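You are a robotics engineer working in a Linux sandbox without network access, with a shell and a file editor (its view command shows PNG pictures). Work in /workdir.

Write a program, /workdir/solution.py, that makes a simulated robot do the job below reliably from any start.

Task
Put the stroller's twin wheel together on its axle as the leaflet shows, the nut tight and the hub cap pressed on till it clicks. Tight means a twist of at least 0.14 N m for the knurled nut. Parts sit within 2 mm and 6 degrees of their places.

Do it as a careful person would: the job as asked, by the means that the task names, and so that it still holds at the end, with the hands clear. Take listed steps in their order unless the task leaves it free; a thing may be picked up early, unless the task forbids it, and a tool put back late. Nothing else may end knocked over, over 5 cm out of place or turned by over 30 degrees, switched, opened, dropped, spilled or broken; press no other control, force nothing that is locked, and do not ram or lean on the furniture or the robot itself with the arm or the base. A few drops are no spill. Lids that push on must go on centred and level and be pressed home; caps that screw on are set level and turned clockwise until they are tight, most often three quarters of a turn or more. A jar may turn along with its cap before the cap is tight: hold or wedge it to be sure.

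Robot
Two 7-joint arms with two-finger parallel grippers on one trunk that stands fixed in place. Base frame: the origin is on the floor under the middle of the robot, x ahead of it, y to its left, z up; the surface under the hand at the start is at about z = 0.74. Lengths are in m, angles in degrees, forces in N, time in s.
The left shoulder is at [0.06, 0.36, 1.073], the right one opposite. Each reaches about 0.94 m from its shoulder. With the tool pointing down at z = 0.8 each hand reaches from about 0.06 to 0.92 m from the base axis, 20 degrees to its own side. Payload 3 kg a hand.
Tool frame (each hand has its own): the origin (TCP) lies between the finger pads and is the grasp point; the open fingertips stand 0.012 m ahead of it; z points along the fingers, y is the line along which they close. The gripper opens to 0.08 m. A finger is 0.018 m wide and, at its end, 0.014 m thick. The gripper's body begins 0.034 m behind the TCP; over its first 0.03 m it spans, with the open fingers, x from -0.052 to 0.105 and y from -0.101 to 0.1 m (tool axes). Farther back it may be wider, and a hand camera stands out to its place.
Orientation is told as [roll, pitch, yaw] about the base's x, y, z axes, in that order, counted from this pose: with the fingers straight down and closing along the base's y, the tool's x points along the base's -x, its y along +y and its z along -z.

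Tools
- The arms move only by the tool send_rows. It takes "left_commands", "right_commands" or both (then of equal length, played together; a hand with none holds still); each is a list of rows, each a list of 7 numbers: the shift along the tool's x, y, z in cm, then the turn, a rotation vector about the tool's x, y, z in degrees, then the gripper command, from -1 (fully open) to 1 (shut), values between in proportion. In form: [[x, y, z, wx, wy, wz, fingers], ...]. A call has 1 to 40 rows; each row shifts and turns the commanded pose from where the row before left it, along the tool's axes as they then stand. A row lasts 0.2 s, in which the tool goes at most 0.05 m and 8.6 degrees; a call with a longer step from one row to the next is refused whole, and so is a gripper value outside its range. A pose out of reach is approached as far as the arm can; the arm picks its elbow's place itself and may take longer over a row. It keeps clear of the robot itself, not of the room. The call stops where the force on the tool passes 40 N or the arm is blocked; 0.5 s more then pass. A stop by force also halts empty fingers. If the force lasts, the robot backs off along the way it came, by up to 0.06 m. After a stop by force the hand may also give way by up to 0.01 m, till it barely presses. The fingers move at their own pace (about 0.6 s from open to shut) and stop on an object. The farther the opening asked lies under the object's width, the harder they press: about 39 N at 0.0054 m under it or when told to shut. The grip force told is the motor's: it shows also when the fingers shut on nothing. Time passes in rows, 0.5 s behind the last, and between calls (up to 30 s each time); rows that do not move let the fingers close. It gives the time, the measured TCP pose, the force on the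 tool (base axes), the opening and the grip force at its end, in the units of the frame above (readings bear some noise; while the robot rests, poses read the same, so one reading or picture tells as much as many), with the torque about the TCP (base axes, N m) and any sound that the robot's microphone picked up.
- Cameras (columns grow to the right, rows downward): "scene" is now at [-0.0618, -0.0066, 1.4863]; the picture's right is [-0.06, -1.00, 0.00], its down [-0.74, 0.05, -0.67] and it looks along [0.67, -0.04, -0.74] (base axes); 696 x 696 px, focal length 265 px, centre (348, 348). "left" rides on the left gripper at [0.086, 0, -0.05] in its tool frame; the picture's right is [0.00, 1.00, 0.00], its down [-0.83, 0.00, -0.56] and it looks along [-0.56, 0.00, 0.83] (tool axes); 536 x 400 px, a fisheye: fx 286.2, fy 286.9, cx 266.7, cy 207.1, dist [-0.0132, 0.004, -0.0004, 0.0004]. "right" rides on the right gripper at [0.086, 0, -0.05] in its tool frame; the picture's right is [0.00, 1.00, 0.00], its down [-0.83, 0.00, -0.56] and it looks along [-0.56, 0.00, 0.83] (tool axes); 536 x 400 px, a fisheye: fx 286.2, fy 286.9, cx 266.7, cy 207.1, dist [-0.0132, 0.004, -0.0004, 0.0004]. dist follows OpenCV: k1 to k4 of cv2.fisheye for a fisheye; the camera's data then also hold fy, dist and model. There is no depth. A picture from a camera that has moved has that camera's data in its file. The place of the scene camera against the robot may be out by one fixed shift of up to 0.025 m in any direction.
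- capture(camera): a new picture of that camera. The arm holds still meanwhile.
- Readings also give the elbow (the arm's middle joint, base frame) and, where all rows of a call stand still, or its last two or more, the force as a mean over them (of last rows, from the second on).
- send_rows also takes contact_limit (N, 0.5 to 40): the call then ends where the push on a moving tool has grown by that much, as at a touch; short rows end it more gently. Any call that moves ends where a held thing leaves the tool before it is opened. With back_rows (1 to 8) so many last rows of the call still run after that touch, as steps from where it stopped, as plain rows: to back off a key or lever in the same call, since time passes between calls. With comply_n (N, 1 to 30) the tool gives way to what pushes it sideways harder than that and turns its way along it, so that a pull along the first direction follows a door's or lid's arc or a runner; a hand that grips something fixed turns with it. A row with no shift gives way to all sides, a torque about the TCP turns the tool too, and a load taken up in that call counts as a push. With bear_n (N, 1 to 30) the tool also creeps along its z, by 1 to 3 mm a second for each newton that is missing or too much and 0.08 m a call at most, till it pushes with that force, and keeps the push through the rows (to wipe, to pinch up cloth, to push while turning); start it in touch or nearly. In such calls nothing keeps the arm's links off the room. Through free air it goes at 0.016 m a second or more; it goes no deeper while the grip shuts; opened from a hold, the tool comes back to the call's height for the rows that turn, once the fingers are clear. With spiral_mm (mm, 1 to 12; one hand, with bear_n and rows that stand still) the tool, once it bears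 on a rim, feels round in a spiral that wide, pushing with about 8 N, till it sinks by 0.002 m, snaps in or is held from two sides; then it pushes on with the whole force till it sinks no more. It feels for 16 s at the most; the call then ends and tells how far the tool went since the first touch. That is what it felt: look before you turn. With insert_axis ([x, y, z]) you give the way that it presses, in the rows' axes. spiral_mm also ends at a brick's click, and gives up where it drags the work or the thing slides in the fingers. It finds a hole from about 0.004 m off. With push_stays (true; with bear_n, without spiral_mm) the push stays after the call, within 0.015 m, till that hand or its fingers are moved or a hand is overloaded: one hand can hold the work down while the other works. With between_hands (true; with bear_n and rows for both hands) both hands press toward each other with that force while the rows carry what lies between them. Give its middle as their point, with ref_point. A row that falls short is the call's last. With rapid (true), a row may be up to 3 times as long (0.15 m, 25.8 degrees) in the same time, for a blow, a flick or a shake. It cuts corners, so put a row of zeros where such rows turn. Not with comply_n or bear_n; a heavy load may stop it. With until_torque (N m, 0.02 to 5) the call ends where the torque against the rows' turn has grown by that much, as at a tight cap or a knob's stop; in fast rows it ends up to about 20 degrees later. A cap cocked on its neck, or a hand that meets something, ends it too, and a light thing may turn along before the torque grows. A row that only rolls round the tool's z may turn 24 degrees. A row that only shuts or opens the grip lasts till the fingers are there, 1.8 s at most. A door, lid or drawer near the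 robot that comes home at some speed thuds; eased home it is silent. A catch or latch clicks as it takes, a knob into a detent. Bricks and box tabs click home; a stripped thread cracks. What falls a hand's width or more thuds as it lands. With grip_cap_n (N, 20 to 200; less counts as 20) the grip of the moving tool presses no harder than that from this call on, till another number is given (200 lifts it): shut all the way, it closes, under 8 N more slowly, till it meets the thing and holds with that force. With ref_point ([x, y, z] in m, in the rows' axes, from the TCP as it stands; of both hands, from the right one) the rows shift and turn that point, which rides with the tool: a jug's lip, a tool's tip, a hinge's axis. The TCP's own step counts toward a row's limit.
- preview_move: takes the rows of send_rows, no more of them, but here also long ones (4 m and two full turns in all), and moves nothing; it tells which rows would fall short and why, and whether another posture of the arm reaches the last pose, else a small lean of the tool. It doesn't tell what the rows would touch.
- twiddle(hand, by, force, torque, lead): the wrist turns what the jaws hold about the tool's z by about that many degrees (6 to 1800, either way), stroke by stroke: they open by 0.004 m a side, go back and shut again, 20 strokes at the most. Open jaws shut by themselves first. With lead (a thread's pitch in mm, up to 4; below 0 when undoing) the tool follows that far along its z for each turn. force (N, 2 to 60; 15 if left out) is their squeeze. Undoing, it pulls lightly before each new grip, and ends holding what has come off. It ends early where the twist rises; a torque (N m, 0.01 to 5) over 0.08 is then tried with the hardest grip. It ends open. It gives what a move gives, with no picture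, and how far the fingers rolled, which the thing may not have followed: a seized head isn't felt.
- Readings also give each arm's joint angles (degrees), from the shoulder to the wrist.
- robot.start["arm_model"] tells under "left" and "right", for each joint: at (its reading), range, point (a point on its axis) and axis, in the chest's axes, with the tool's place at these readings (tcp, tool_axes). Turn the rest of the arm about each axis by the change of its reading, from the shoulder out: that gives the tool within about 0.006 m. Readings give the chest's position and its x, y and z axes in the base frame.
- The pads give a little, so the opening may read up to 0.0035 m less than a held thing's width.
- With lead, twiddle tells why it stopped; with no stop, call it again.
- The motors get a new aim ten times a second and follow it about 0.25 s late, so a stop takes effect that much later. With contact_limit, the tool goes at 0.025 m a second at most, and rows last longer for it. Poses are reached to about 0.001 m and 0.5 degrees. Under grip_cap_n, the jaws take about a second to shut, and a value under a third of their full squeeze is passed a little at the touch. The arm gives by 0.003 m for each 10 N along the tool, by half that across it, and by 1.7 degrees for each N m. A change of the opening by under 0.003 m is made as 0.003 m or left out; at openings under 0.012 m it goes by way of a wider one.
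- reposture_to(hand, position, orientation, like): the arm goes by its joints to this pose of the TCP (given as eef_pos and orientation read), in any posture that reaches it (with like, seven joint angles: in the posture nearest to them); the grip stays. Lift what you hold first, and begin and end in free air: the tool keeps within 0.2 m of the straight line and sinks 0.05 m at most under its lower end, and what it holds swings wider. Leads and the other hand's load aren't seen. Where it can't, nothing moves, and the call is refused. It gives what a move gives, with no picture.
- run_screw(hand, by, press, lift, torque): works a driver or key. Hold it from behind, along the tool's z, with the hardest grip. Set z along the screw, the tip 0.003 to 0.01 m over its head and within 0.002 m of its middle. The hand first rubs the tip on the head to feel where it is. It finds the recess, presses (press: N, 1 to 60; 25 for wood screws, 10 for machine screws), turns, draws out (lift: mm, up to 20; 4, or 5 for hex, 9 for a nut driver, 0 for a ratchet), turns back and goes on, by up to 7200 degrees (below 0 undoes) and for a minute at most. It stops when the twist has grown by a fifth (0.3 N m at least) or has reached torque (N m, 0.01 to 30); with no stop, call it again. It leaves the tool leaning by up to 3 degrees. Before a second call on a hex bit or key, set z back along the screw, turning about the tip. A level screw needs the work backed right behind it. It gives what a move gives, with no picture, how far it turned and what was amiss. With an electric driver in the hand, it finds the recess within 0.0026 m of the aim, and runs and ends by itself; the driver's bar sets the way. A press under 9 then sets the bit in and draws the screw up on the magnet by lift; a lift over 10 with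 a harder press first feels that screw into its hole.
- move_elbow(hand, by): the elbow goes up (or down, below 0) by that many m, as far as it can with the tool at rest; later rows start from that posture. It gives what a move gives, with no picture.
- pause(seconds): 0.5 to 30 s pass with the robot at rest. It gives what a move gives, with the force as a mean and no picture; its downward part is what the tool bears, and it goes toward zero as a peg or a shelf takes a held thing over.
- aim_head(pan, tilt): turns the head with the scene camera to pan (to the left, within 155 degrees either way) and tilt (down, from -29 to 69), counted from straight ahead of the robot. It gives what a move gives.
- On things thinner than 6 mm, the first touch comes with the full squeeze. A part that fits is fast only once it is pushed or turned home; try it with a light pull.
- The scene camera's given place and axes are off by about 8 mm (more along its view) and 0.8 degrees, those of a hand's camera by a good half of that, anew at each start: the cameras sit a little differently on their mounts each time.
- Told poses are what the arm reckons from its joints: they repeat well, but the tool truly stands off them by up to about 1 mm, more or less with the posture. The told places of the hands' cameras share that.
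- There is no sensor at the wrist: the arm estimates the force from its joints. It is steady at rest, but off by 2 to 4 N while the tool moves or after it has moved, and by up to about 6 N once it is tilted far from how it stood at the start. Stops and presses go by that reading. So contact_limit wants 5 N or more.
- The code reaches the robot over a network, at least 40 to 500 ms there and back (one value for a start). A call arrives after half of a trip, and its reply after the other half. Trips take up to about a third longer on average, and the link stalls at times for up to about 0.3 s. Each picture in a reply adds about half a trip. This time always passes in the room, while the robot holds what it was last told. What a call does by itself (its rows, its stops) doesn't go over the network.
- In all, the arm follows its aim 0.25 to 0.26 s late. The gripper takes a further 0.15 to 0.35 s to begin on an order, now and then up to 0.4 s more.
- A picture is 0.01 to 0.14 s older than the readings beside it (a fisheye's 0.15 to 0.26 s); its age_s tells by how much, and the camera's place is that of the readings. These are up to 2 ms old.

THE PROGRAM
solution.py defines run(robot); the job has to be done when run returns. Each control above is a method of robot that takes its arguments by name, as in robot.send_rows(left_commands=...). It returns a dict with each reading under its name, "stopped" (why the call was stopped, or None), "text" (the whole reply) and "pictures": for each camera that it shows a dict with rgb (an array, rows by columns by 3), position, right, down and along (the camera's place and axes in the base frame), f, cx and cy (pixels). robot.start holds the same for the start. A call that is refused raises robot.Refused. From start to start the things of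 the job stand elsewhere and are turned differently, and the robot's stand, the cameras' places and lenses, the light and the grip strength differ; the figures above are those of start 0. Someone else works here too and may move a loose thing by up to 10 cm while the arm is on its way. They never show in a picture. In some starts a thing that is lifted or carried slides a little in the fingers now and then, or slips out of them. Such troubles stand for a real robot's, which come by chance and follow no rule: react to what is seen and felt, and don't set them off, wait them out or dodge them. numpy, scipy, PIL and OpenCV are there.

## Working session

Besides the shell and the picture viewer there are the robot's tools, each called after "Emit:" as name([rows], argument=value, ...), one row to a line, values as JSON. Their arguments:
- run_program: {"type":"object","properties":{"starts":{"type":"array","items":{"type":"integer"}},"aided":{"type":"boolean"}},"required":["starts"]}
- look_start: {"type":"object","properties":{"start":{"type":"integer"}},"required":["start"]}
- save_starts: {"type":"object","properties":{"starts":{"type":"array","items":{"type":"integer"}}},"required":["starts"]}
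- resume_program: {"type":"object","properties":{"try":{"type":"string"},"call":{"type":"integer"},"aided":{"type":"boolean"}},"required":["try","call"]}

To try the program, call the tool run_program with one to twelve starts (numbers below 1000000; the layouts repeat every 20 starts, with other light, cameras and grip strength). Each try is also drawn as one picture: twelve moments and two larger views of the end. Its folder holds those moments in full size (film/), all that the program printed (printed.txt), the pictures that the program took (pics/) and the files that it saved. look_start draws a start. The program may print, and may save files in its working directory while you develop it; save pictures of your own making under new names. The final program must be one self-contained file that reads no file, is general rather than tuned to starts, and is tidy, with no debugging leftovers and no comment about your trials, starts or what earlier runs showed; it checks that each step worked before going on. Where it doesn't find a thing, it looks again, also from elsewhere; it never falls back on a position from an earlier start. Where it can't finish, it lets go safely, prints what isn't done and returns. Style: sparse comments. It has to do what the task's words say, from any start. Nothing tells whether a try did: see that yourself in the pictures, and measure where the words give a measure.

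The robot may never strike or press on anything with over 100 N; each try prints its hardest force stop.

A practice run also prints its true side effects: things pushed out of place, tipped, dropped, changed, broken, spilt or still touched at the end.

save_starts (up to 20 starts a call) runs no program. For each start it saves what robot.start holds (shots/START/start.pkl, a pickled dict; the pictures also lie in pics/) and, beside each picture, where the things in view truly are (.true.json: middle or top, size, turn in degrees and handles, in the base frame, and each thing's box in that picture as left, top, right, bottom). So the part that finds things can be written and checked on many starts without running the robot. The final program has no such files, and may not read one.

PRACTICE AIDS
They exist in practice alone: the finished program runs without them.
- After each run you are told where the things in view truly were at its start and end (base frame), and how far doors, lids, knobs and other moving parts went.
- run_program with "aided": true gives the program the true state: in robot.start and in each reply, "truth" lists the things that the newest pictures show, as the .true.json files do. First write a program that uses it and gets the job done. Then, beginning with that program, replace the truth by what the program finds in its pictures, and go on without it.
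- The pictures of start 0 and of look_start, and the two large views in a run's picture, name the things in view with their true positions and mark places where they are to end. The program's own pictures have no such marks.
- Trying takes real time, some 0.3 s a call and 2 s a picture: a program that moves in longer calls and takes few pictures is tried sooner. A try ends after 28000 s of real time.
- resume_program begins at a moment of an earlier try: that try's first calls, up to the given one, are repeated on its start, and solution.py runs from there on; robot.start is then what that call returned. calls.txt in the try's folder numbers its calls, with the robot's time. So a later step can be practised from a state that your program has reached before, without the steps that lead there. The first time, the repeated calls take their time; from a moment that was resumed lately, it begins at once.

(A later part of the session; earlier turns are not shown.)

```bash
cd /workdir; cat src/30_bench.py src/40_arm.py
```

```text
# ---------------------------------------------------------------- the workbench

LOOSE = (WHEEL, BRACKET, RING, WASHER, BEARING, CAP, SPACER, NUT)
SHOULDER = {hand: np.array([0.06, 0.36 * side, 1.073]) for hand, side in SIDE.items()}
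ELBOW_ROOM = 0.61
LEAFLET_SLOPE = np.tan(np.radians(70))


def shared_room(places):
    """How far places lie inside the region where both hands can work."""
    reach = np.maximum(*(apart(places, shoulder) for shoulder in SHOULDER.values()))
    return np.minimum.reduce([0.77 - reach, 0.15 - np.abs(places[..., 1]), places[..., 0] - 0.38])


class Bench:
    """What is known of the table: its surfaces, what stands at the back and where the parts are."""

    def __init__(self, views, axle=None):
        self.grid = Grid(WORK_LOW, WORK_HIGH + [0.1, 0], 2 * MM)
        self.axle, self.things, self.stack = axle, [axle] if axle else [], []
        self.stands, self.bumps = [], []
        board, wood, neutral = (np.zeros(self.grid.shape, np.float32) for _ in range(3))
        for view in views:
            classes, seen = self.grid.top_view(view, BOARD)
            board = np.maximum(board, classes["board"] * seen)
            classes, seen = self.grid.top_view(view, TABLE)
            wood = np.maximum(wood, classes["wood"] * seen)
            neutral = np.maximum(neutral, classes["grey"] * seen)
        self.on_board = self.rectangle(board > 0.5)
        self.bare = np.where(self.on_board, board > 0.5, wood > 0.5)
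        self.floor = np.where(self.on_board, BOARD, TABLE)
        places = self.grid.points(0)
        self.centre = places[self.on_board].mean(0)
        self.aside = np.abs(places[..., 1] - self.centre[1])
        self.fixed = np.maximum(self.floor, self.backdrop(neutral)) + (self.aside > ELBOW_ROOM)

    @staticmethod
    def rectangle(blue):
        blue = cv2.morphologyEx(blue.astype(np.uint8), cv2.MORPH_OPEN, np.ones((5, 5), np.uint8))
        count, labels, stats, _ = cv2.connectedComponentsWithStats(blue)
        if count < 2:
            raise Setback("the board with the parts is not to be seen")
        areas = stats[1:, cv2.CC_STAT_AREA]
        large = np.isin(labels, 1 + np.flatnonzero(areas > 0.2 * areas.max()))
        corners = cv2.boxPoints(cv2.minAreaRect(cv2.findNonZero(large.astype(np.uint8))))
        return cv2.fillConvexPoly(np.zeros(blue.shape, np.uint8), np.rint(corners).astype(np.int32), 1) > 0

    def backdrop(self, neutral):
        """Heights of the leaflet and of whatever else is heaped behind the board."""
        cell = self.grid.cell
        rows, columns = (np.arange(n) for n in self.grid.shape)
        back = np.median([c.max() for c in map(np.flatnonzero, self.on_board.T) if len(c)])
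        self.back = self.grid.low[0] + back * cell
        ahead = cv2.blur((~self.bare).astype(np.float32), (1, 20), anchor=(0, 0))
        blocked = (ahead > 0.85) & ~self.bare & (rows[:, None] > back + 2)
        foot = np.where(blocked.any(0), blocked.argmax(0), rows[-1]).astype(float)
        sheet = cv2.blur(neutral, (5, 25), anchor=(2, 0))[foot.astype(int), columns] > 0.6
        sheet &= (foot < back + 0.12 / cell) & self.on_board.any(0)
        if sheet.sum() > 40:
            lines = [foot[c] + s * (columns - c) for s in np.arange(-0.2, 0.2, 0.01) for c in columns[sheet][::8]]
            line = max(lines, key=lambda f: (np.abs(f - foot)[sheet] < 1.5).sum() - (foot - f > 3)[sheet].sum())
            first, last = columns[sheet][[0, -1]]
            sheet[max(first - 4, 0):last + 5] = True
            foot[sheet] = line[sheet]
        leaflet = ((rows[:, None] - foot + 2) * cell * LEAFLET_SLOPE).clip(0, 0.28)
        heap = (1.3 * self.inset(rows[:, None] >= foot)).clip(0, 0.10)
        return TABLE + np.where(sheet, leaflet, heap)

    @property
    def next_kind(self):
        return STEPS[min(len(self.stack), len(STEPS) - 1)][0]

    def without(self, thing):
        """The bench as it would be with a thing taken off it."""
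        bench = copy(self)
        bench.things = [t for t in self.things if t is not thing]
        bench.stack = [] if thing is self.axle else self.stack
        return bench

    def heights(self, margin, extra=(), swept=True):
        """A height map of everything, grown sideways by the margin. Parts on the axle may point any way."""
        grown = int(round(margin / self.grid.cell))
        heights = cv2.dilate(self.fixed.astype(np.float32), np.ones((2 * grown + 1,) * 2, np.uint8))
        discs = [d for t in self.things for d in t.discs()] + list(extra)
        discs += [(top, 7 * MM) for top in self.stands] + [(top, 10 * MM) for top in self.bumps]
        discs += [(self.axle.pose.p + seat * UP, kind.sweep if swept else kind.radius) for kind, seat in self.stack]
        for top, radius in discs:
            n = int((radius + margin) / self.grid.cell) + 2
            i, j = self.grid.index(top)
            i, j = np.ogrid[max(i - n, 0):min(i + n, heights.shape[0]), max(j - n, 0):min(j + n, heights.shape[1])]
            x, y = self.grid.low - top[:2]
            inside = np.hypot(x + i * self.grid.cell, y + j * self.grid.cell) < radius + margin
            heights[i, j] = np.where(inside, np.maximum(heights[i, j], top[2]), heights[i, j])
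        return heights

    def unexplained(self, sightings):
        """Leaves out sightings off the table, and those that are really something else that is known."""
        heights = self.heights(5 * MM, swept=False)
        heights[heights <= STAND + 1 * MM] = 0
        table = cv2.blur(self.bare.astype(np.float32), (101, 101)) > 0.25
        others = [t.middle for t in self.things if not t.lost]
        levels = np.arange(BOARD + 5 * MM, 0.88, 3 * MM)

        def explained(s):
            shown = [s.pose.p] + [s.pose.place(np.array([PEDAL, 0, BRACKET.bands_at]))] * (s.kind is BRACKET)
            lines = np.array([s.view.along_sight(point, z) for point in shown for z in levels])
            hidden = (heights[self.grid.index(lines)] > lines[:, 2]).any()
            return hidden or any(apart(s.pose.p, p) < 0.013 for p in others)

        return [s for s in sightings if table[self.grid.index(s.pose.p)] and not explained(s)]

    def candidates(self, kind, views, around=None):
        """Sightings of a kind, one for each place, ranked by how well the steeper views agree."""
        found = self.unexplained([s for v in views for s in sightings(kind, v, around)])
        for s in found:
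            s.score *= 1 - 0.3 * ramp(angle(s.view.camera.p - s.pose.p, UP), 20, 60)
        places = []
        for s in sorted(found, key=lambda s: -s.score):
            if all(apart(s.pose.p, other.pose.p) > max(1.5 * kind.radius, 0.02) for other in places):
                places.append(s)
        return places

    def find_axle(self, views):
        """Tells the wheel with the axle from the loose one."""
        wheels = self.candidates(WHEEL, views)[:3]
        for wheel in wheels:
            wheel.pose = resting(WHEEL, UP, self.level_for(WHEEL, wheel.pose.p), wheel)
        rods = [rod_share(wheel, views) for wheel in wheels]
        note("rods", np.round(rods, 2))
        if max(rods, default=0) < 0.45:
            raise Setback("the wheel with the axle is not to be seen")
        self.axle = Thing(AXLE, wheels[int(np.argmax(rods))].pose)
        self.things.append(self.axle)

    def find_parts(self, views):
        """Lists all parts, each at its likeliest place, or as lost."""
        for kind in LOOSE:
            found = self.candidates(kind, views)
            for _ in range(sum(k is kind for k, _ in STEPS)):
                thing = found.pop(0) if found else Thing(kind, Pose(self.centre), lost=True)
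                if not thing.lost:
                    thing.pose = resting(kind, UP, self.level_for(kind, thing.pose.p), thing)
                self.things.append(thing)
        stands = [t for t in self.things if t.kind.rests_on == STAND and not t.lost]
        pegs = [s for view in views for s in sightings(PEG, view) if s.score > 0.5]
        stands += [peg for peg in pegs if self.lowest_near(peg.pose.p, 0.02) == BOARD]
        self.stands = [np.r_[t.pose.p[:2], STAND] for t in stands]

    def add_to_axle(self, thing, seat):
        self.things.remove(thing)
        self.stack.append((thing.kind, seat))
        self.axle.kind = {WHEEL: TWIN, NUT: FASTENED}.get(thing.kind, self.axle.kind)

    def level_for(self, kind, place):
        return kind.rests_on if self.on_board[self.grid.index(place)] else TABLE

    def lowest_near(self, place, distance):
        return BOARD if self.inset(self.on_board)[self.grid.index(place)] > distance else TABLE

    def lift_needed(self, heights, points):
        """How far each set of points has to rise to clear a height map."""
        return (heights[self.grid.index(points)] - points[..., 2]).max(-1)

    def inset(self, region):
        """How far each cell of a region lies from its edge."""
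        return cv2.distanceTransform(region.astype(np.uint8), cv2.DIST_L2, 5) * self.grid.cell

    def free_spots(self, thing, hand, least):
        """Bare, level places for a hand to put a thing, at least so far from its old one, the handiest first."""
        radius = thing.kind.sweep
        places = self.grid.points(0) + self.floor[..., None] * UP
        own = [apart(places, top) < size + 20 * MM for top, size in thing.discs()]
        bare = cv2.medianBlur(np.any([self.bare, *own], 0).astype(np.uint8), 3) > 0
        level = np.maximum(self.inset(bare & self.on_board), self.inset(bare & ~self.on_board))
        room = self.inset(self.without(thing).heights(0) < self.floor + 2 * MM)
        reach = apart(places, SHOULDER[hand])
        way = apart(places, thing.pose.p)
        cost = way + 0.06 * ~self.on_board + 4 * (radius + 30 * MM - level).clip(0)
        allowed = (room > radius + 15 * MM) & (level > min(radius + 8 * MM, 65 * MM)) & (way >= least)
        allowed &= (places[..., 0] > 0.38) & (self.aside < 0.42)
        if thing is self.axle:
            cost += 3 * (0.17 - room).clip(0) + 3 * (0.07 - shared_room(places)).clip(0)
            allowed &= shared_room(places) > 0.02
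        else:
            cost += 5 * (radius + (0.11 if thing.lying else 0.05) - room).clip(0) + 4 * (0.52 - reach).clip(0)
            allowed &= (reach < 0.72) & (apart(places, self.axle.pose.p) > 0.2) & (places[..., 0] < self.back - 0.11)
            allowed &= places[..., 1] * SIDE[hand] > (0.0 if thing.lying else -0.15)
        spots = []
        while allowed.any() and len(spots) < (24 if thing.lying else 6):
            best = np.unravel_index(np.where(allowed, cost, np.inf).argmin(), cost.shape)
            spots.append(places[best])
            allowed &= apart(places, places[best]) > 0.04
        return spots
# ---------------------------------------------------------------- the arms

OPEN = 0.08
TRAVEL = 0.92
WRIST_REACH = 0.708
ACROSS = 0.18
TWIST = 150
TOUCH = 7


def tool_pose(p, yaw=0.0, pitch=0.0, roll=0.0):
    R = Rotation.from_euler("xyz", [roll, pitch, yaw], degrees=True).as_matrix()
    return Pose(np.array(p, float), R @ TOOL_DOWN)


def box_points(x, y, z):
    return np.stack(np.meshgrid(x, y, z), -1).reshape(-1, 3) * MM


def finger_points(inner, opening):
    """The space that the fingers take between two openings."""
    near, far = inner / 2 / MM, opening / 2 / MM
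    tips = box_points([-9, -4.5, 0, 4.5, 9], np.linspace(near, far + 14, 8), [12])
    shanks = np.r_[box_points([-9, 0, 9], [far + 18], [-2]), box_points([-10, 0, 10], [far + 22, far + 30], [-16])]
    return np.r_[tips, shanks, tips * [1, -1, 1], shanks * [1, -1, 1]]


def body_points():
    palm = box_points(np.linspace(-56, 105, 12), np.linspace(-101, 101, 15), [-34])
    flanks = np.r_[box_points([-56, 112], np.linspace(-101, 101, 15), [-64, -95]),
                   box_points(np.linspace(-56, 105, 12), [-101, 101], [-64, -95])]
    phi = np.radians(np.arange(0, 360, 10))
    wrist = [np.c_[r * np.cos(phi), r * np.sin(phi), np.full(36, z)] * MM
             for r, z in ((60, -120), (60, -140), (110, -160), (130, -180), (140, -210), (140, -250))]
    return np.concatenate([palm, flanks, *wrist])


BODY = body_points()


class Arm:
    def __init__(self, robot, hand, readings):
        self.robot, self.hand, self.readings = robot, hand, readings
        self.shoulder = SHOULDER[hand]
        self.aim = self.pose
        self.opening = OPEN
        self.mount_fix, self.cast = np.zeros(6), None
        self.thing, self.hold, self.span = None, None, 0.0
        self.heard = ""
        self.home = tool_pose([0.5, 0.38 * SIDE[hand], 0.98], -90 * SIDE[hand])

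    def read(self, name):
        return self.readings[f"{self.hand}_{name}"]

    @property
    def pose(self):
        roll, pitch, yaw = self.read("orientation")
        return tool_pose(self.read("eef_pos"), yaw, pitch, roll)

    @property
    def width(self):
        return self.read("grip_width")

    @property
    def carried(self):
        """The held thing, where it is now."""
        return Thing(self.thing.kind, self.pose @ self.hold)

    def middle_yaw(self, p):
        """The yaw at which the wrist is in the middle of its range."""
        return np.degrees(np.arctan2(p[1] - self.shoulder[1], p[0] - self.shoulder[0])) - 45 * SIDE[self.hand]

    def angles(self, pose):
        roll, pitch, yaw = Rotation.from_matrix(pose.R @ TOOL_DOWN).as_euler("xyz", degrees=True)
        middle = self.middle_yaw(pose.p - 0.2 * pose.axis)
        return np.array([middle + (yaw - middle + 180) % 360 - 180, pitch, roll])

    def stretch(self, pose):
        """The distance from the shoulder to the wrist that a pose calls for."""
        to_wrist = pose.p - 0.207 * pose.axis - self.shoulder
        along = to_wrist @ pose.axis
        return np.hypot(along, np.sqrt(to_wrist @ to_wrist - along ** 2) - 0.088)

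    def twist(self, pose):
        return self.angles(pose)[0] - self.middle_yaw(pose.p - 0.2 * pose.axis)

    def strain(self, pose):
        """How awkward a low pose is. A wrist far out to the side, or in line with the forearm, swings the elbow out."""
        wrist = (pose.p - 0.2 * pose.axis - self.shoulder) * [1, 1, 0]
        bend = 115 * (np.linalg.norm(wrist) - 0.345) - np.degrees(np.arcsin(pose.axis @ unit(wrist)))
        return 0.3 * max(0, 15 - bend) + 20 * max(0, wrist[1] * SIDE[self.hand] + 0.04)

    def reaches(self, pose):
        return (self.stretch(pose) <= WRIST_REACH and abs(self.twist(pose)) <= TWIST + 1
                and pose.p[1] * SIDE[self.hand] > -ACROSS)

    def path(self, start, goal, step=0.04, turn_step=8.0):
        a, b = self.angles(start), self.angles(goal)
        n = max(1, int(np.ceil(max(np.linalg.norm(goal.p - start.p) / step, np.linalg.norm(b - a) * 1.05 / turn_step))))
        return [tool_pose(start.p + (goal.p - start.p) * k / n, *(a + (b - a) * k / n)) for k in range(1, n + 1)]

    def call(self, control, **arguments):
        """Runs one of the robot's controls. Returns why it stopped early, if it did."""
        try:
            reply = control(**arguments)
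        except self.robot.Refused as refusal:
            self.aim = self.pose
            raise Setback(f"the robot refused a move ({refusal})") from refusal
        self.readings.update(reply)
        self.heard += reply.get("heard") or ""
        if reply["stopped"]:
            self.aim = self.pose
        if self.thing and not self.holds():
            thing, self.thing = self.thing, None
            thing.lose((self.pose @ self.hold).p)
            raise Setback(f"the {thing.kind.name} slipped out of the fingers")
        return reply["stopped"]

    def send(self, steps, **options):
        """Plays steps, each a shift and a turn in the tool's axes."""
        fingers = float(np.clip(1 - 2 * self.opening / OPEN, -1, 1))
        rows = [[*map(float, 100 * s[:3]), *map(float, np.degrees(s[3:])), fingers] for s in np.array(steps)]
        for first in range(0, len(rows), 40):
            stopped = self.call(self.robot.send_rows, **{f"{self.hand}_commands": rows[first:first + 40]}, **options)
            if "out of reach" in self.readings["text"]:
                self.aim = self.pose
                raise Setback(f"the {self.hand} hand could not reach its aim")
            if stopped:
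                return stopped
        return None

    def lift_elbow(self):
        self.call(self.robot.move_elbow, hand=self.hand, by=0.1)

    def straighten(self):
        """In free air, brings an elbow that has drifted sideways back over the line to the wrist."""
        joints = np.array(self.read("joint angles"))
        if abs(joints[2]) > 15:
            wrist = self.aim.p - 0.2 * self.aim.axis - self.shoulder
            upright = np.array([-SIDE[self.hand] * np.degrees(np.arctan2(wrist[1], wrist[0])), 0])
            joints[[0, 2]] = upright + 0.3 * (upright - joints[[0, 2]])
            self.call(self.robot.reposture_to, hand=self.hand, position=self.aim.p.tolist(),
                      orientation=self.angles(self.aim)[::-1].tolist(), like=joints.tolist())
            note("   posture", np.round(self.read("joint angles")), np.round((self.pose.p - self.aim.p) / MM, 1))

    def move(self, goal, step=0.04, rest=0, **options):
        poses = [self.aim, *self.path(self.aim, goal, step)]
        steps = [(a.inverse() @ b).step_from(Pose(np.zeros(3))) for a, b in zip(poses, poses[1:])]
        self.aim = goal
        return self.send(steps + [np.zeros(6)] * rest, **options)

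    def rest(self, rows=1, **options):
        return self.send(np.zeros((rows, 6)), **options)

    def settle(self):
        """In free air, trims the commands until the tool stands at its aim."""
        for gain in (0.8, 0.5, 0.4, 0.3, 0.3):
            error = (self.pose.inverse() @ self.aim).step_from(Pose(np.zeros(3)))
            off, askew = np.linalg.norm(error[:3] * [1, 1, 0.4]), np.degrees(np.linalg.norm(error[3:]))
            if off > 0.012 or askew > 5:
                self.aim = self.pose
                raise Setback(f"the {self.hand} hand fell short of its aim")
            if off < 0.35 * MM and askew < 0.7:
                return
            self.send([gain * error * np.repeat([1, askew > 0.4], 3), np.zeros(6)])

    def rise(self, z, step=0.02):
        if z > self.aim.p[2]:
            self.move(self.aim.shifted((z - self.aim.p[2]) * UP), step)

    def lower(self, goal, step=4 * MM, force=TOUCH):
        """Goes to the goal, feeling its way. Tells whether it met something."""
        return bool(self.move(goal, step, contact_limit=force))

    def bear(self, steps, force, **options):
        self.send(steps, bear_n=force, **options)
        self.aim = self.pose

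    def feel_round(self, width):
        """Bears down and feels for a hole in a spiral of that many mm."""
        self.bear(np.zeros((2, 6)), 7, spiral_mm=width, insert_axis=(-UP @ self.aim.R).tolist())

    def jaws(self, opening):
        self.opening = min(opening, OPEN)
        self.rest(2)

    def holds(self):
        return abs(self.width - self.span) < 4 * MM

    def clasp(self, thing):
        """Shuts the jaws on a thing that stands between them. They centre it and square it up."""
        kind, opening = thing.kind, self.opening
        hold, self.span = self.pose.inverse() @ thing.pose, thing.width(self.pose)
        self.jaws(0)
        if not self.holds():
            width = self.width
            self.jaws(opening)
            raise Setback(f"the fingers closed to {width / MM:.0f} mm on the {kind.name}")
        middle = Thing(kind, hold).middle * [1, 0, 1]
        R = hold.R * [1, -1, -1] if thing.lying and hold.axis[0] < 0 else hold.R
        axis = unit(R[:, 2] * ([1, 0, 1] if self.span == kind.width else [0, 1, 0]))
        self.thing, self.hold = thing, Pose(middle + kind.height / 2 * axis, turn(swing(R[:, 2], axis)) @ R)

    def unclasp(self):
        if self.thing:
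            self.thing.pose, self.thing = self.carried.pose, None
        self.jaws(self.span + 11 * MM)

    def withdraw(self):
        self.rest(2)
        self.rise(min(self.aim.p[2] + 0.03, TRAVEL), 6 * MM)
        self.rise(TRAVEL)

    def let_go(self):
        self.unclasp()
        self.withdraw()

    def look(self):
        self.rest(2)
        picture = self.robot.capture(camera=self.hand)["pictures"][self.hand]
        return View(picture, self.pose, self.width, self.mount_fix, self.cast)
```

```bash
cd /workdir; cat src/50_plan.py; sed -n 1,300p src/60_job.py
```

```text
# ---------------------------------------------------------------- planning grips

LEANS = [*range(-24, 25, 4), 30, 36, 42]


@dataclass
class Grip:
    """A way to take a thing. A firm grip is fit for the axle; a grounded one has the fingertips on the table."""
    arm: Arm
    tool: Pose
    opening: float
    firm: bool
    grounded: bool
    cost: float


def upright(R, axis):
    """The turn of the tool, from R, that stands a held part's axis (in tool axes) upright."""
    return turn(swing(R @ axis, UP)) @ R


def approaches(thing, cramped):
    """Poses of the tool round a thing, each with its lean, its roll and how far the jaws are askew of the thing."""
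    kind, axis = thing.kind, thing.pose.axis
    leans = LEANS + [-42, -36, -30, -18, -14] * cramped
    rolls = (0, 8, -8, 14, -14, 20, -20) if cramped and kind is BRACKET else (0,)
    heading = axis if thing.pose.tilt > 1 else thing.pose.R[:, 0]
    for yaw in np.arange(0, 360, 10) + np.degrees(np.arctan2(heading[1], heading[0])):
        level = tool_pose(thing.top, yaw).R
        skew = abs(level[:, 1] @ axis)
        endwise = thing.lying and cramped and skew > 0.96
        if skew > (0.4 if thing.lying else 0.1) and not endwise:
            continue
        contacts = [thing.top - kind.depth / 2 * axis]
        square = np.degrees(np.arctan2(-level[:, 0] @ axis, axis[2]))
        if thing.lying:
            contacts, square = [thing.middle + k * MM * level[:, 0] for k in (5, 0, -4)[:1 + 2 * cramped]], 0.0
        for contact, lean, roll in product(contacts, leans, rolls):
            R = tool_pose(contact, yaw, square + lean, roll).R
            yield Pose(contact - (FINGERTIP - kind.depth / 2) * R[:, 2], R), lean, roll, skew


def plan_grip(bench, arms, thing, cramped=False):
    """The best way to take a thing from above without touching anything else, or None."""
    kind = thing.kind
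    own = thing.discs()[1:] if kind is BRACKET else []
    tight, roomy = (bench.without(thing).heights(margin * MM, own) for margin in (1.5, 5))
    around = (bench.without(thing) if kind.handle else bench).heights((3 if cramped else 8) * MM)
    most_lift = kind.depth / 2 + (-2.5 if thing.lying else 2 if kind is BRACKET else 1) * MM
    grips = []
    for tool, lean, roll, skew in approaches(thing, cramped):
        able, width = [arm for arm in arms if arm.reaches(tool)], thing.width(tool)
        for play in (18 * MM, (10 + 15 * skew) * MM) if able else ():
            fingers = tool.place(finger_points(width + 4 * MM, width + play))
            lift = max(0, bench.lift_needed(tight, fingers) + 0.8 * MM,
                       bench.lift_needed(around, tool.place(BODY)) + 3 * MM)
            if lift > most_lift:
                continue
            if kind in (NUT, CAP, BRACKET):
                firm = abs(lean) <= (4 if kind is BRACKET else 0) and lift < 2.5 * MM and skew < 0.04
            else:
                firm = abs(lean) <= 16
            firm = firm and not (roll or thing.lying)
            grounded = lift - bench.lift_needed(bench.floor, fingers) < 1 * MM
            cost = 10 * (not firm) + (0.25 * lean if thing.lying else 0.1 * abs(lean)) + 3 * (lean < -24)
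            cost += 0.2 * abs(roll) + 20 * skew + 0.5 * lift / MM + 0.5 * (play < 18 * MM)
            cost += 1.5 * (bench.lift_needed(roomy, fingers) > lift)
            for arm in able:
                strain = (arm.twist(tool) / 120) ** 2 + 40 * max(0, arm.stretch(tool) - 0.69) + arm.strain(tool)
                strain += 2 * arms.index(arm)
                grips.append(Grip(arm, tool.shifted(lift * UP), width + play, firm, grounded, cost + strain))
    if not grips and not cramped:
        return plan_grip(bench, arms, thing, cramped=True)
    return min(grips, key=lambda g: g.cost, default=None)


def plan_set_down(bench, arm, spots):
    """The tool's pose for standing the held thing on one of the spots, as upright as the hand allows."""
    kind, hold = arm.thing.kind, arm.hold
    tight, around = (bench.without(arm.thing).heights(margin * MM) for margin in (4, 8))
    fingers = finger_points(arm.span, arm.span + 12 * MM)
    yaw_now, pitch_now, _ = arm.angles(arm.aim)
    pitch_upright = np.degrees(np.arctan2(hold.axis[0], -hold.axis[2])) if arm.span == kind.width else 0.0
    pitches = np.linspace(pitch_upright, pitch_now, int(abs(pitch_upright - pitch_now) / 2.5) + 2)
    options = []
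    for (rank, spot), yaw in product(enumerate(spots), yaw_now + np.arange(-180, 180, 15)):
        for pitch in pitches:
            tool = tool_pose([0, 0, 0], yaw, pitch)
            held = Thing(kind, tool @ hold)
            tool = tool.shifted(spot - np.r_[held.middle[:2], held.foot])
            topples = 30 < held.pose.tilt < 80
            if (not topples and bench.lift_needed(around, tool.place(BODY)) < -2 * MM and arm.reaches(tool)
                    and bench.lift_needed(tight, tool.place(fingers)) < 1 * MM):
                effort = abs(arm.angles(tool)[0] - yaw_now) / 120 + 10 * arm.strain(tool)
                options.append((rank + 3 * max(0, held.pose.tilt - 16) + effort, tool))
                break
    if not options:
        raise Setback(f"there is no room to set the {kind.name} down")
    return min(options, key=lambda o: o[0])[1]


def over(place, yaw, hold):
    """The tool's pose that holds a part upright with the middle of its top at a place."""
    R = upright(tool_pose(place, yaw).R, hold.axis)
    return Pose(place - R @ hold.p, R)


def plan_threading(bench, arm, place):
    """The yaw for bringing the held part down the axle: within reach, clear of things, with a plain backdrop."""
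    kind, around = arm.thing.kind, bench.without(bench.axle).heights(10 * MM)
    options = []
    for yaw in arm.middle_yaw(place) + np.arange(-TWIST + 10, TWIST - 9, 5):
        tool = over(place, yaw, arm.hold)
        if arm.reaches(tool) and bench.lift_needed(around, tool.place(BODY)) < 0:
            cost = (arm.twist(tool) / 120) ** 2 + 2 * max(0, -tool.R[0, 0]) + 20 * max(0, arm.stretch(tool) - 0.66)
            cost += arm.strain(tool) - 3 * (kind is BRACKET) * (tool @ arm.hold).R[1, 0]
            options.append((-yaw if kind is NUT else cost, yaw))
    if not options:
        raise Setback(f"the {arm.hand} hand cannot bring the {kind.name} over the axle")
    return min(options)[1]
# ---------------------------------------------------------------- the job

SURVEYS = [([(0.46, 0.26), (0.68, 0.28), (0.66, 0.06)], 0.98),
           ([(0.48, 0.12), (0.62, 0.33), (0.72, 0.14)], 0.97),
           ([(0.44, 0.2), (0.56, 0.08), (0.74, 0.3), (0.72, 0.08)], 0.95)]
CLOSE_SURVEY = [(0.42, 0.05), (0.46, 0.27), (0.6, 0.35), (0.78, 0.32), (0.76, 0.08), (0.6, 0.1)]
SURE = 0.42
SEATED = 3.5 * MM
PITCH = 1.25 * MM
TIGHT = 0.19


def note(*words):
    pass


def joined(views_by_arm):
    return [view for views in views_by_arm.values() for view in views]


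class Job:
    def __init__(self, robot):
        readings = dict(robot.start)
        self.arms = [Arm(robot, hand, readings) for hand in ("right", "left")]
        self.bench = None
        self.axle_seen_by = None

    @property
    def axle(self):
        return self.bench.axle

    @property
    def tip(self):
        return self.axle.top

    def arms_near(self, place):
        return sorted(self.arms, key=lambda arm: apart(place, arm.shoulder))

    def attempt(self, step, *args):
        """Runs a step and tells whether it worked. If not, the hands are left empty and clear."""
        try:
            step(*args)
            return True
        except Setback as trouble:
            note("SETBACK", trouble)
            self.recover()
            return False

    def recover(self):
        self.axle_seen_by = None
        for arm in self.arms:
            arm.aim = arm.pose
            with suppress(Setback):
                if arm.thing and not self.on_axle(arm.carried):
                    arm.rise(TRAVEL, 0.01)
                    self.lay_down(arm)
            with suppress(Setback):
                if arm.thing and not self.on_axle(arm.carried):
                    arm.lower(arm.aim.shifted((TABLE - arm.carried.foot) * UP))
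            with suppress(Setback):
                if arm.opening == 0:
                    arm.let_go()
                arm.rise(TRAVEL, 0.01)

    # ---- getting about

    def follow(self, arm, goal):
        """Goes to the goal through free air, by a way nearer to the robot if reach or obstacles call for it."""
        heights = self.bench and self.bench.heights(10 * MM)

        def trouble(route):
            poses = [pose for a, b in zip([arm.aim, *route], route) for pose in arm.path(a, b, 0.02)]
            excess = [arm.stretch(pose) - WRIST_REACH for pose in poses]
            excess += [self.bench.lift_needed(heights, pose.place(BODY)) for pose in poses if self.bench]
            return np.clip(excess, 0, None).sum()

        routes = [[pose.shifted([x - pose.p[0], 0, 0]) for pose in (arm.aim, goal) if pose.p[0] > x] + [goal]
                  for x in (1.0, 0.76, 0.68, 0.6, 0.52, 0.44)]
        for waypoint in min(routes, key=trouble):
            for leg in arm.path(arm.aim, waypoint, 0.3, 60):
                arm.straighten()
                stopped = arm.move(leg, 0.03 if arm.thing else 0.04)
                if stopped:
                    raise Setback(f"the {arm.hand} hand was stopped on its way ({stopped})")
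        arm.straighten()

    def park(self, arm):
        if apart(arm.aim.p, arm.home.p) > 0.01:
            arm.rise(TRAVEL)
            self.follow(arm, arm.home)

    def travel(self, arm, goal):
        """Goes to the goal, or to a safe height over it, with the other arm out of the way."""
        self.park(self.arms[self.arms[0] is arm])
        safe = max(TRAVEL, *(0.885 - (BODY @ pose.R.T)[:, 2].min() for pose in (arm.aim, goal)))
        arm.rise(safe)
        self.follow(arm, goal.shifted(max(0, safe - goal.p[2]) * UP))

    def view_from(self, arm, place, yaw):
        """A view from a place, or from as near to it as the hand can get."""
        pose = tool_pose(place, yaw)
        heights = self.bench and self.bench.heights(15 * MM)
        for _ in range(80):
            blocked = self.bench and self.bench.lift_needed(heights, pose.place(BODY)) > 0
            if arm.stretch(pose) < WRIST_REACH - 0.01 and pose.p[1] * SIDE[arm.hand] > -ACROSS and not blocked:
                break
            pose = pose.shifted(0.005 * unit((arm.shoulder * [1, 0.8, 1] - pose.p) * [1, 1, 0]))
        self.travel(arm, pose)
        return arm.look()

    def views_of(self, place, turned=0, arm=None):
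        """Two views of a place from above, from a little apart."""
        arm = arm or self.arms_near(place)[0]
        arm.opening = OPEN
        yaw = arm.middle_yaw(place) + (45 - turned) * SIDE[arm.hand]
        R = tool_pose(place, yaw).R
        offsets = ([-45 * MM, 40 * MM, 0], [-25 * MM, -40 * MM, 0])
        return [self.view_from(arm, np.r_[place[:2], TRAVEL] + R @ offset, yaw) for offset in offsets]

    # ---- getting to know the bench

    def survey(self, spots, height, yaw=0):
        """Each hand's views of the table, from spots on its own side."""
        views = {}
        for arm in self.arms:
            arm.opening, side = OPEN, SIDE[arm.hand]
            views[arm] = [self.view_from(arm, [x, y * side, height], yaw * side) for x, y in spots]
            arm.cast = colour_cast(views[arm]) if arm.cast is None else arm.cast
            for view in views[arm]:
                view.cast = arm.cast
        return views

    def calibrate(self, arm):
        """Learns how the camera sits on the hand from views all round the axle wheel."""
        centre, side, views = self.axle.pose.p, SIDE[arm.hand], []
        for twist, height, aside in ((100, 0.92, 0), (45, 0.96, 0.09), (45, 0.96, -0.09), (10, 0.92, 0),
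                                     (-35, 0.99, 0), (-80, 0.92, 0)):
            yaw = arm.middle_yaw(centre) + twist * side
            place = np.r_[centre[:2], height] + aside * yaw_turn(yaw)[:, 1]
            views.append(self.view_from(arm, place, yaw))
        fix, pose, share = calibrate(views, self.axle.pose, arm.mount_fix, self.axle.foot)
        level = BOARD if pose.tilt < 1.5 and self.bench.level_for(WHEEL, pose.p) == BOARD else TABLE
        fix, pose, share = calibrate(views, pose, fix, level)
        note("calibrate", arm.hand, np.round(fix[:3] / MM, 1), np.round(np.degrees(fix[3:]), 2), "share %.2f" % share, Thing(AXLE, pose))
        if share < 0.7:
            raise Setback(f"the {arm.hand} camera's views of the axle wheel do not agree")
        arm.mount_fix, self.axle_seen_by = fix, arm
        self.axle.pose = pose if pose.tilt > 1.5 else Pose(pose.p)

    def take_stock(self, spots, height):
        """Maps the bench, calibrates the hands' cameras on the axle wheel and lists the parts."""
        views = self.survey(spots, height)
        self.bench = Bench(joined(views))
        self.bench.find_axle(joined(views))
        for arm in self.arms[::-1]:
            self.calibrate(arm)
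            for view in views[arm]:
                view.remount(arm.mount_fix)
        self.bench = Bench(joined(views), self.axle)
        self.bench.find_parts(joined(views))
        note("stock", *self.bench.things)

    def inspect(self, thing):
        """Measures a thing from close by, following it if it was moved. Tells whether it is there."""
        place = thing.pose.p
        for turned in (0, 60):
            for _ in range(2):
                views = self.views_of(place, turned)
                found = [locate(s, views, self.bench.lowest_near(s.pose.p, thing.kind.sweep + 15 * MM))
                         for s in self.bench.without(thing).candidates(thing.kind, views, place)[:3]]
                note("inspect", *found)
                best = max((t for t in found if t.score > SURE), default=None,
                           key=lambda t: t.score - apart(t.pose.p, place))
                if best is None:
                    break
                if apart(best.pose.p, place) < 0.03:
                    thing.pose = pedal_turn(best.pose, best.view) if best.kind is BRACKET else best.pose
                    thing.lost = False
                    return True
                place = best.pose.p
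        return False

    def look_everywhere(self, last_place):
        """Yields views of the table, then of where each wheel stood, then of the table from another side."""
        yield joined(self.survey(CLOSE_SURVEY, 0.97))
        wheels = [t for t in self.bench.things if t.kind.radius == WHEEL.radius and not t.lost]
        for wheel in sorted(wheels, key=lambda t: apart(t.pose.p, last_place)):
            place = wheel.pose.p
            if any(self.attempt(self.shake_out, wheel) for _ in range(2)):
                yield self.views_of(place) + self.views_of(place, 90)
        yield joined(self.survey(CLOSE_SURVEY, 0.94, -60))

    def find(self, thing):
        """Measures a thing where it is believed to be, or else searches for it."""
        if self.inspect(thing):
            return
        thing.lose(thing.pose.p)
        tried = []
        for views in self.look_everywhere(thing.pose.p):
            for sighting in self.bench.without(thing).candidates(thing.kind, views)[:4]:
                note("sighting", sighting)
                if sighting.score > 0.3 and all(apart(sighting.pose.p, place) > 0.015 for place in tried):
                    tried.append(sighting.pose.p)
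                    thing.lose(sighting.pose.p)
                    if self.inspect(thing):
                        return
        thing.lose(self.tip)
        raise Setback(f"the {thing.kind.name} is not to be found")

    def track_axle(self, arm, views):
        """Measures where the axle stands from the rim of its upper wheel. Tells whether it is still near."""
        guess, fits = self.axle.pose, []
        for kind in (AXLE, TWIN) if self.bench.next_kind is WHEEL else (self.axle.kind,):
            spread = leeway(3, 3, 0.2, 0.02, 0.02, 1) if kind is AXLE else leeway(3, 3, 1, 1, 1, 1)
            for start in (guess, *best_guesses(kind.edges, views[0], [guess], lattice((10, 10, 0), 1), 1)):
                pose, share = fit(kind.edges, views, start, spread)
                fits.append((share, pose.place(kind.bands_at * UP)))
        share, centre = max(fits, key=lambda f: f[0])
        note("axle", arm.hand, "moved", np.round((centre - guess.p)[:2] / MM, 2), "share %.2f" % share, np.round([f[0] for f in fits], 2))
        self.axle_seen_by = arm if share > 0.25 else None
        if self.axle_seen_by:
            self.axle.pose = Pose(np.r_[centre[:2], guess.p[2]])
        return bool(self.axle_seen_by)

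    def sight_axle(self, arm):
        """Makes sure of the axle's place as this arm reckons it, following the wheel if it was moved."""
        if self.axle_seen_by is arm:
            return
        if self.axle.lost or not self.track_axle(arm, self.views_of(self.tip, arm=arm)):
            self.find(self.axle)
            self.stand_axle()

    # ---- taking and laying down

    def close_on(self, thing, grip):
        """Goes down round a thing, with a last look on the way, and grips it."""
        kind, arm = thing.kind, grip.arm
        top = max(place[2] for place, _ in thing.discs())
        lowest = grip.tool.place(finger_points(kind.width, grip.opening))[:, 2].min()
        poised = grip.tool.shifted((top + 8 * MM - lowest) * UP)
        arm.opening = OPEN if kind.width < 30 * MM else grip.opening
        self.travel(arm, poised)
        if arm.lower(poised, 5 * MM, 10):
            raise Setback(f"something is in the way over the {kind.name}")
        level = thing.pose.tilt < 1 and not self.on_axle(thing)
        spread = leeway(3, 3, 0.05, 0.05, 0.05, 0.05) if level else leeway(1.5, 1.5, 1, 3, 3, 3)
        pose, share = fit(kind.edges, [arm.look()], thing.pose, spread, reaches=(5, 3, 2, 1.5, 1.2))
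        shift = (Thing(kind, pose).top - thing.top) * [1, 1, 0]
        note("pregrasp", np.round(shift / MM, 2), "share %.2f" % share)
        if share < 0.25 or np.linalg.norm(shift) > 4 * MM:
            raise Setback(f"the {kind.name} is not where it was")
        thing.pose, arm.opening = pose, grip.opening
        arm.move(poised.shifted(shift), rest=2)
        arm.settle()
        if arm.lower(grip.tool.shifted(shift - 4 * MM * grip.grounded * UP), 1.2 * MM):
            note("touch %.1f" % ((arm.pose.p[2] - grip.tool.p[2]) / MM))
            if arm.pose.p[2] > grip.tool.p[2] + 2.5 * MM:
                tips = [[0, side * (grip.opening / 2 + 7 * MM), FINGERTIP] for side in (1, -1)]
                self.bench.bumps = list(arm.pose.place(np.array(tips)))
                raise Setback(f"the fingers met something at the {kind.name}")
            arm.rise(arm.aim.p[2] + 0.5 * MM)
        arm.rise(grip.tool.p[2] - 1.5 * MM)
        arm.rest()
        self.bench.bumps = []
        arm.clasp(thing)

    def pick_up(self, thing, make_room=True):
        """Finds a thing and lifts it with the hand that suits best. Returns the grip."""
        self.find(thing)
        grip = plan_grip(self.bench, self.arms_near(thing.pose.p), thing)
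        if not grip and make_room:
            self.make_room(thing)
            return self.pick_up(thing, make_room=False)
        if not grip:
            raise Setback(f"there is no room to grip the {thing.kind.name}")
        note("grip", grip.arm.hand, np.round(grip.arm.angles(grip.tool)), "open %.3f firm %d gr %d cost %.1f" % (grip.opening, grip.firm, grip.grounded, grip.cost), thing)
        if thing is self.axle:
            self.axle_seen_by = None
        self.close_on(thing, grip)
        grip.arm.rise(grip.arm.aim.p[2] + 0.02, 5 * MM)
        note("took", grip.arm.width, grip.arm.carried)
        return grip

    def lay_down(self, arm, least=0.0):
        """Stands the held thing on a free spot, at least so far from where it was."""
        bench, thing = self.bench, arm.thing
        goal = plan_set_down(bench, arm, bench.free_spots(thing, arm.hand, least))
        self.travel(arm, goal)
        if not arm.lower(goal.shifted(10 * MM * UP), 5 * MM):
            arm.lower(goal.shifted(-3 * MM * UP), 0.8 * MM, 6)
        note("laid", (arm.pose.p - goal.p) / MM, np.round(arm.angles(goal)), arm.carried)
        arm.let_go()
        top = np.r_[thing.middle[:2], bench.floor[bench.grid.index(thing.middle)] + thing.kind.height]
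        thing.pose = Pose(top, upright(thing.pose.R, UP))

    def move_aside(self, thing, least=0.0, make_room=True):
        self.lay_down(self.pick_up(thing, make_room).arm, least)

    def make_room(self, thing):
        """Moves the neighbour that is in the way of gripping a thing."""
```

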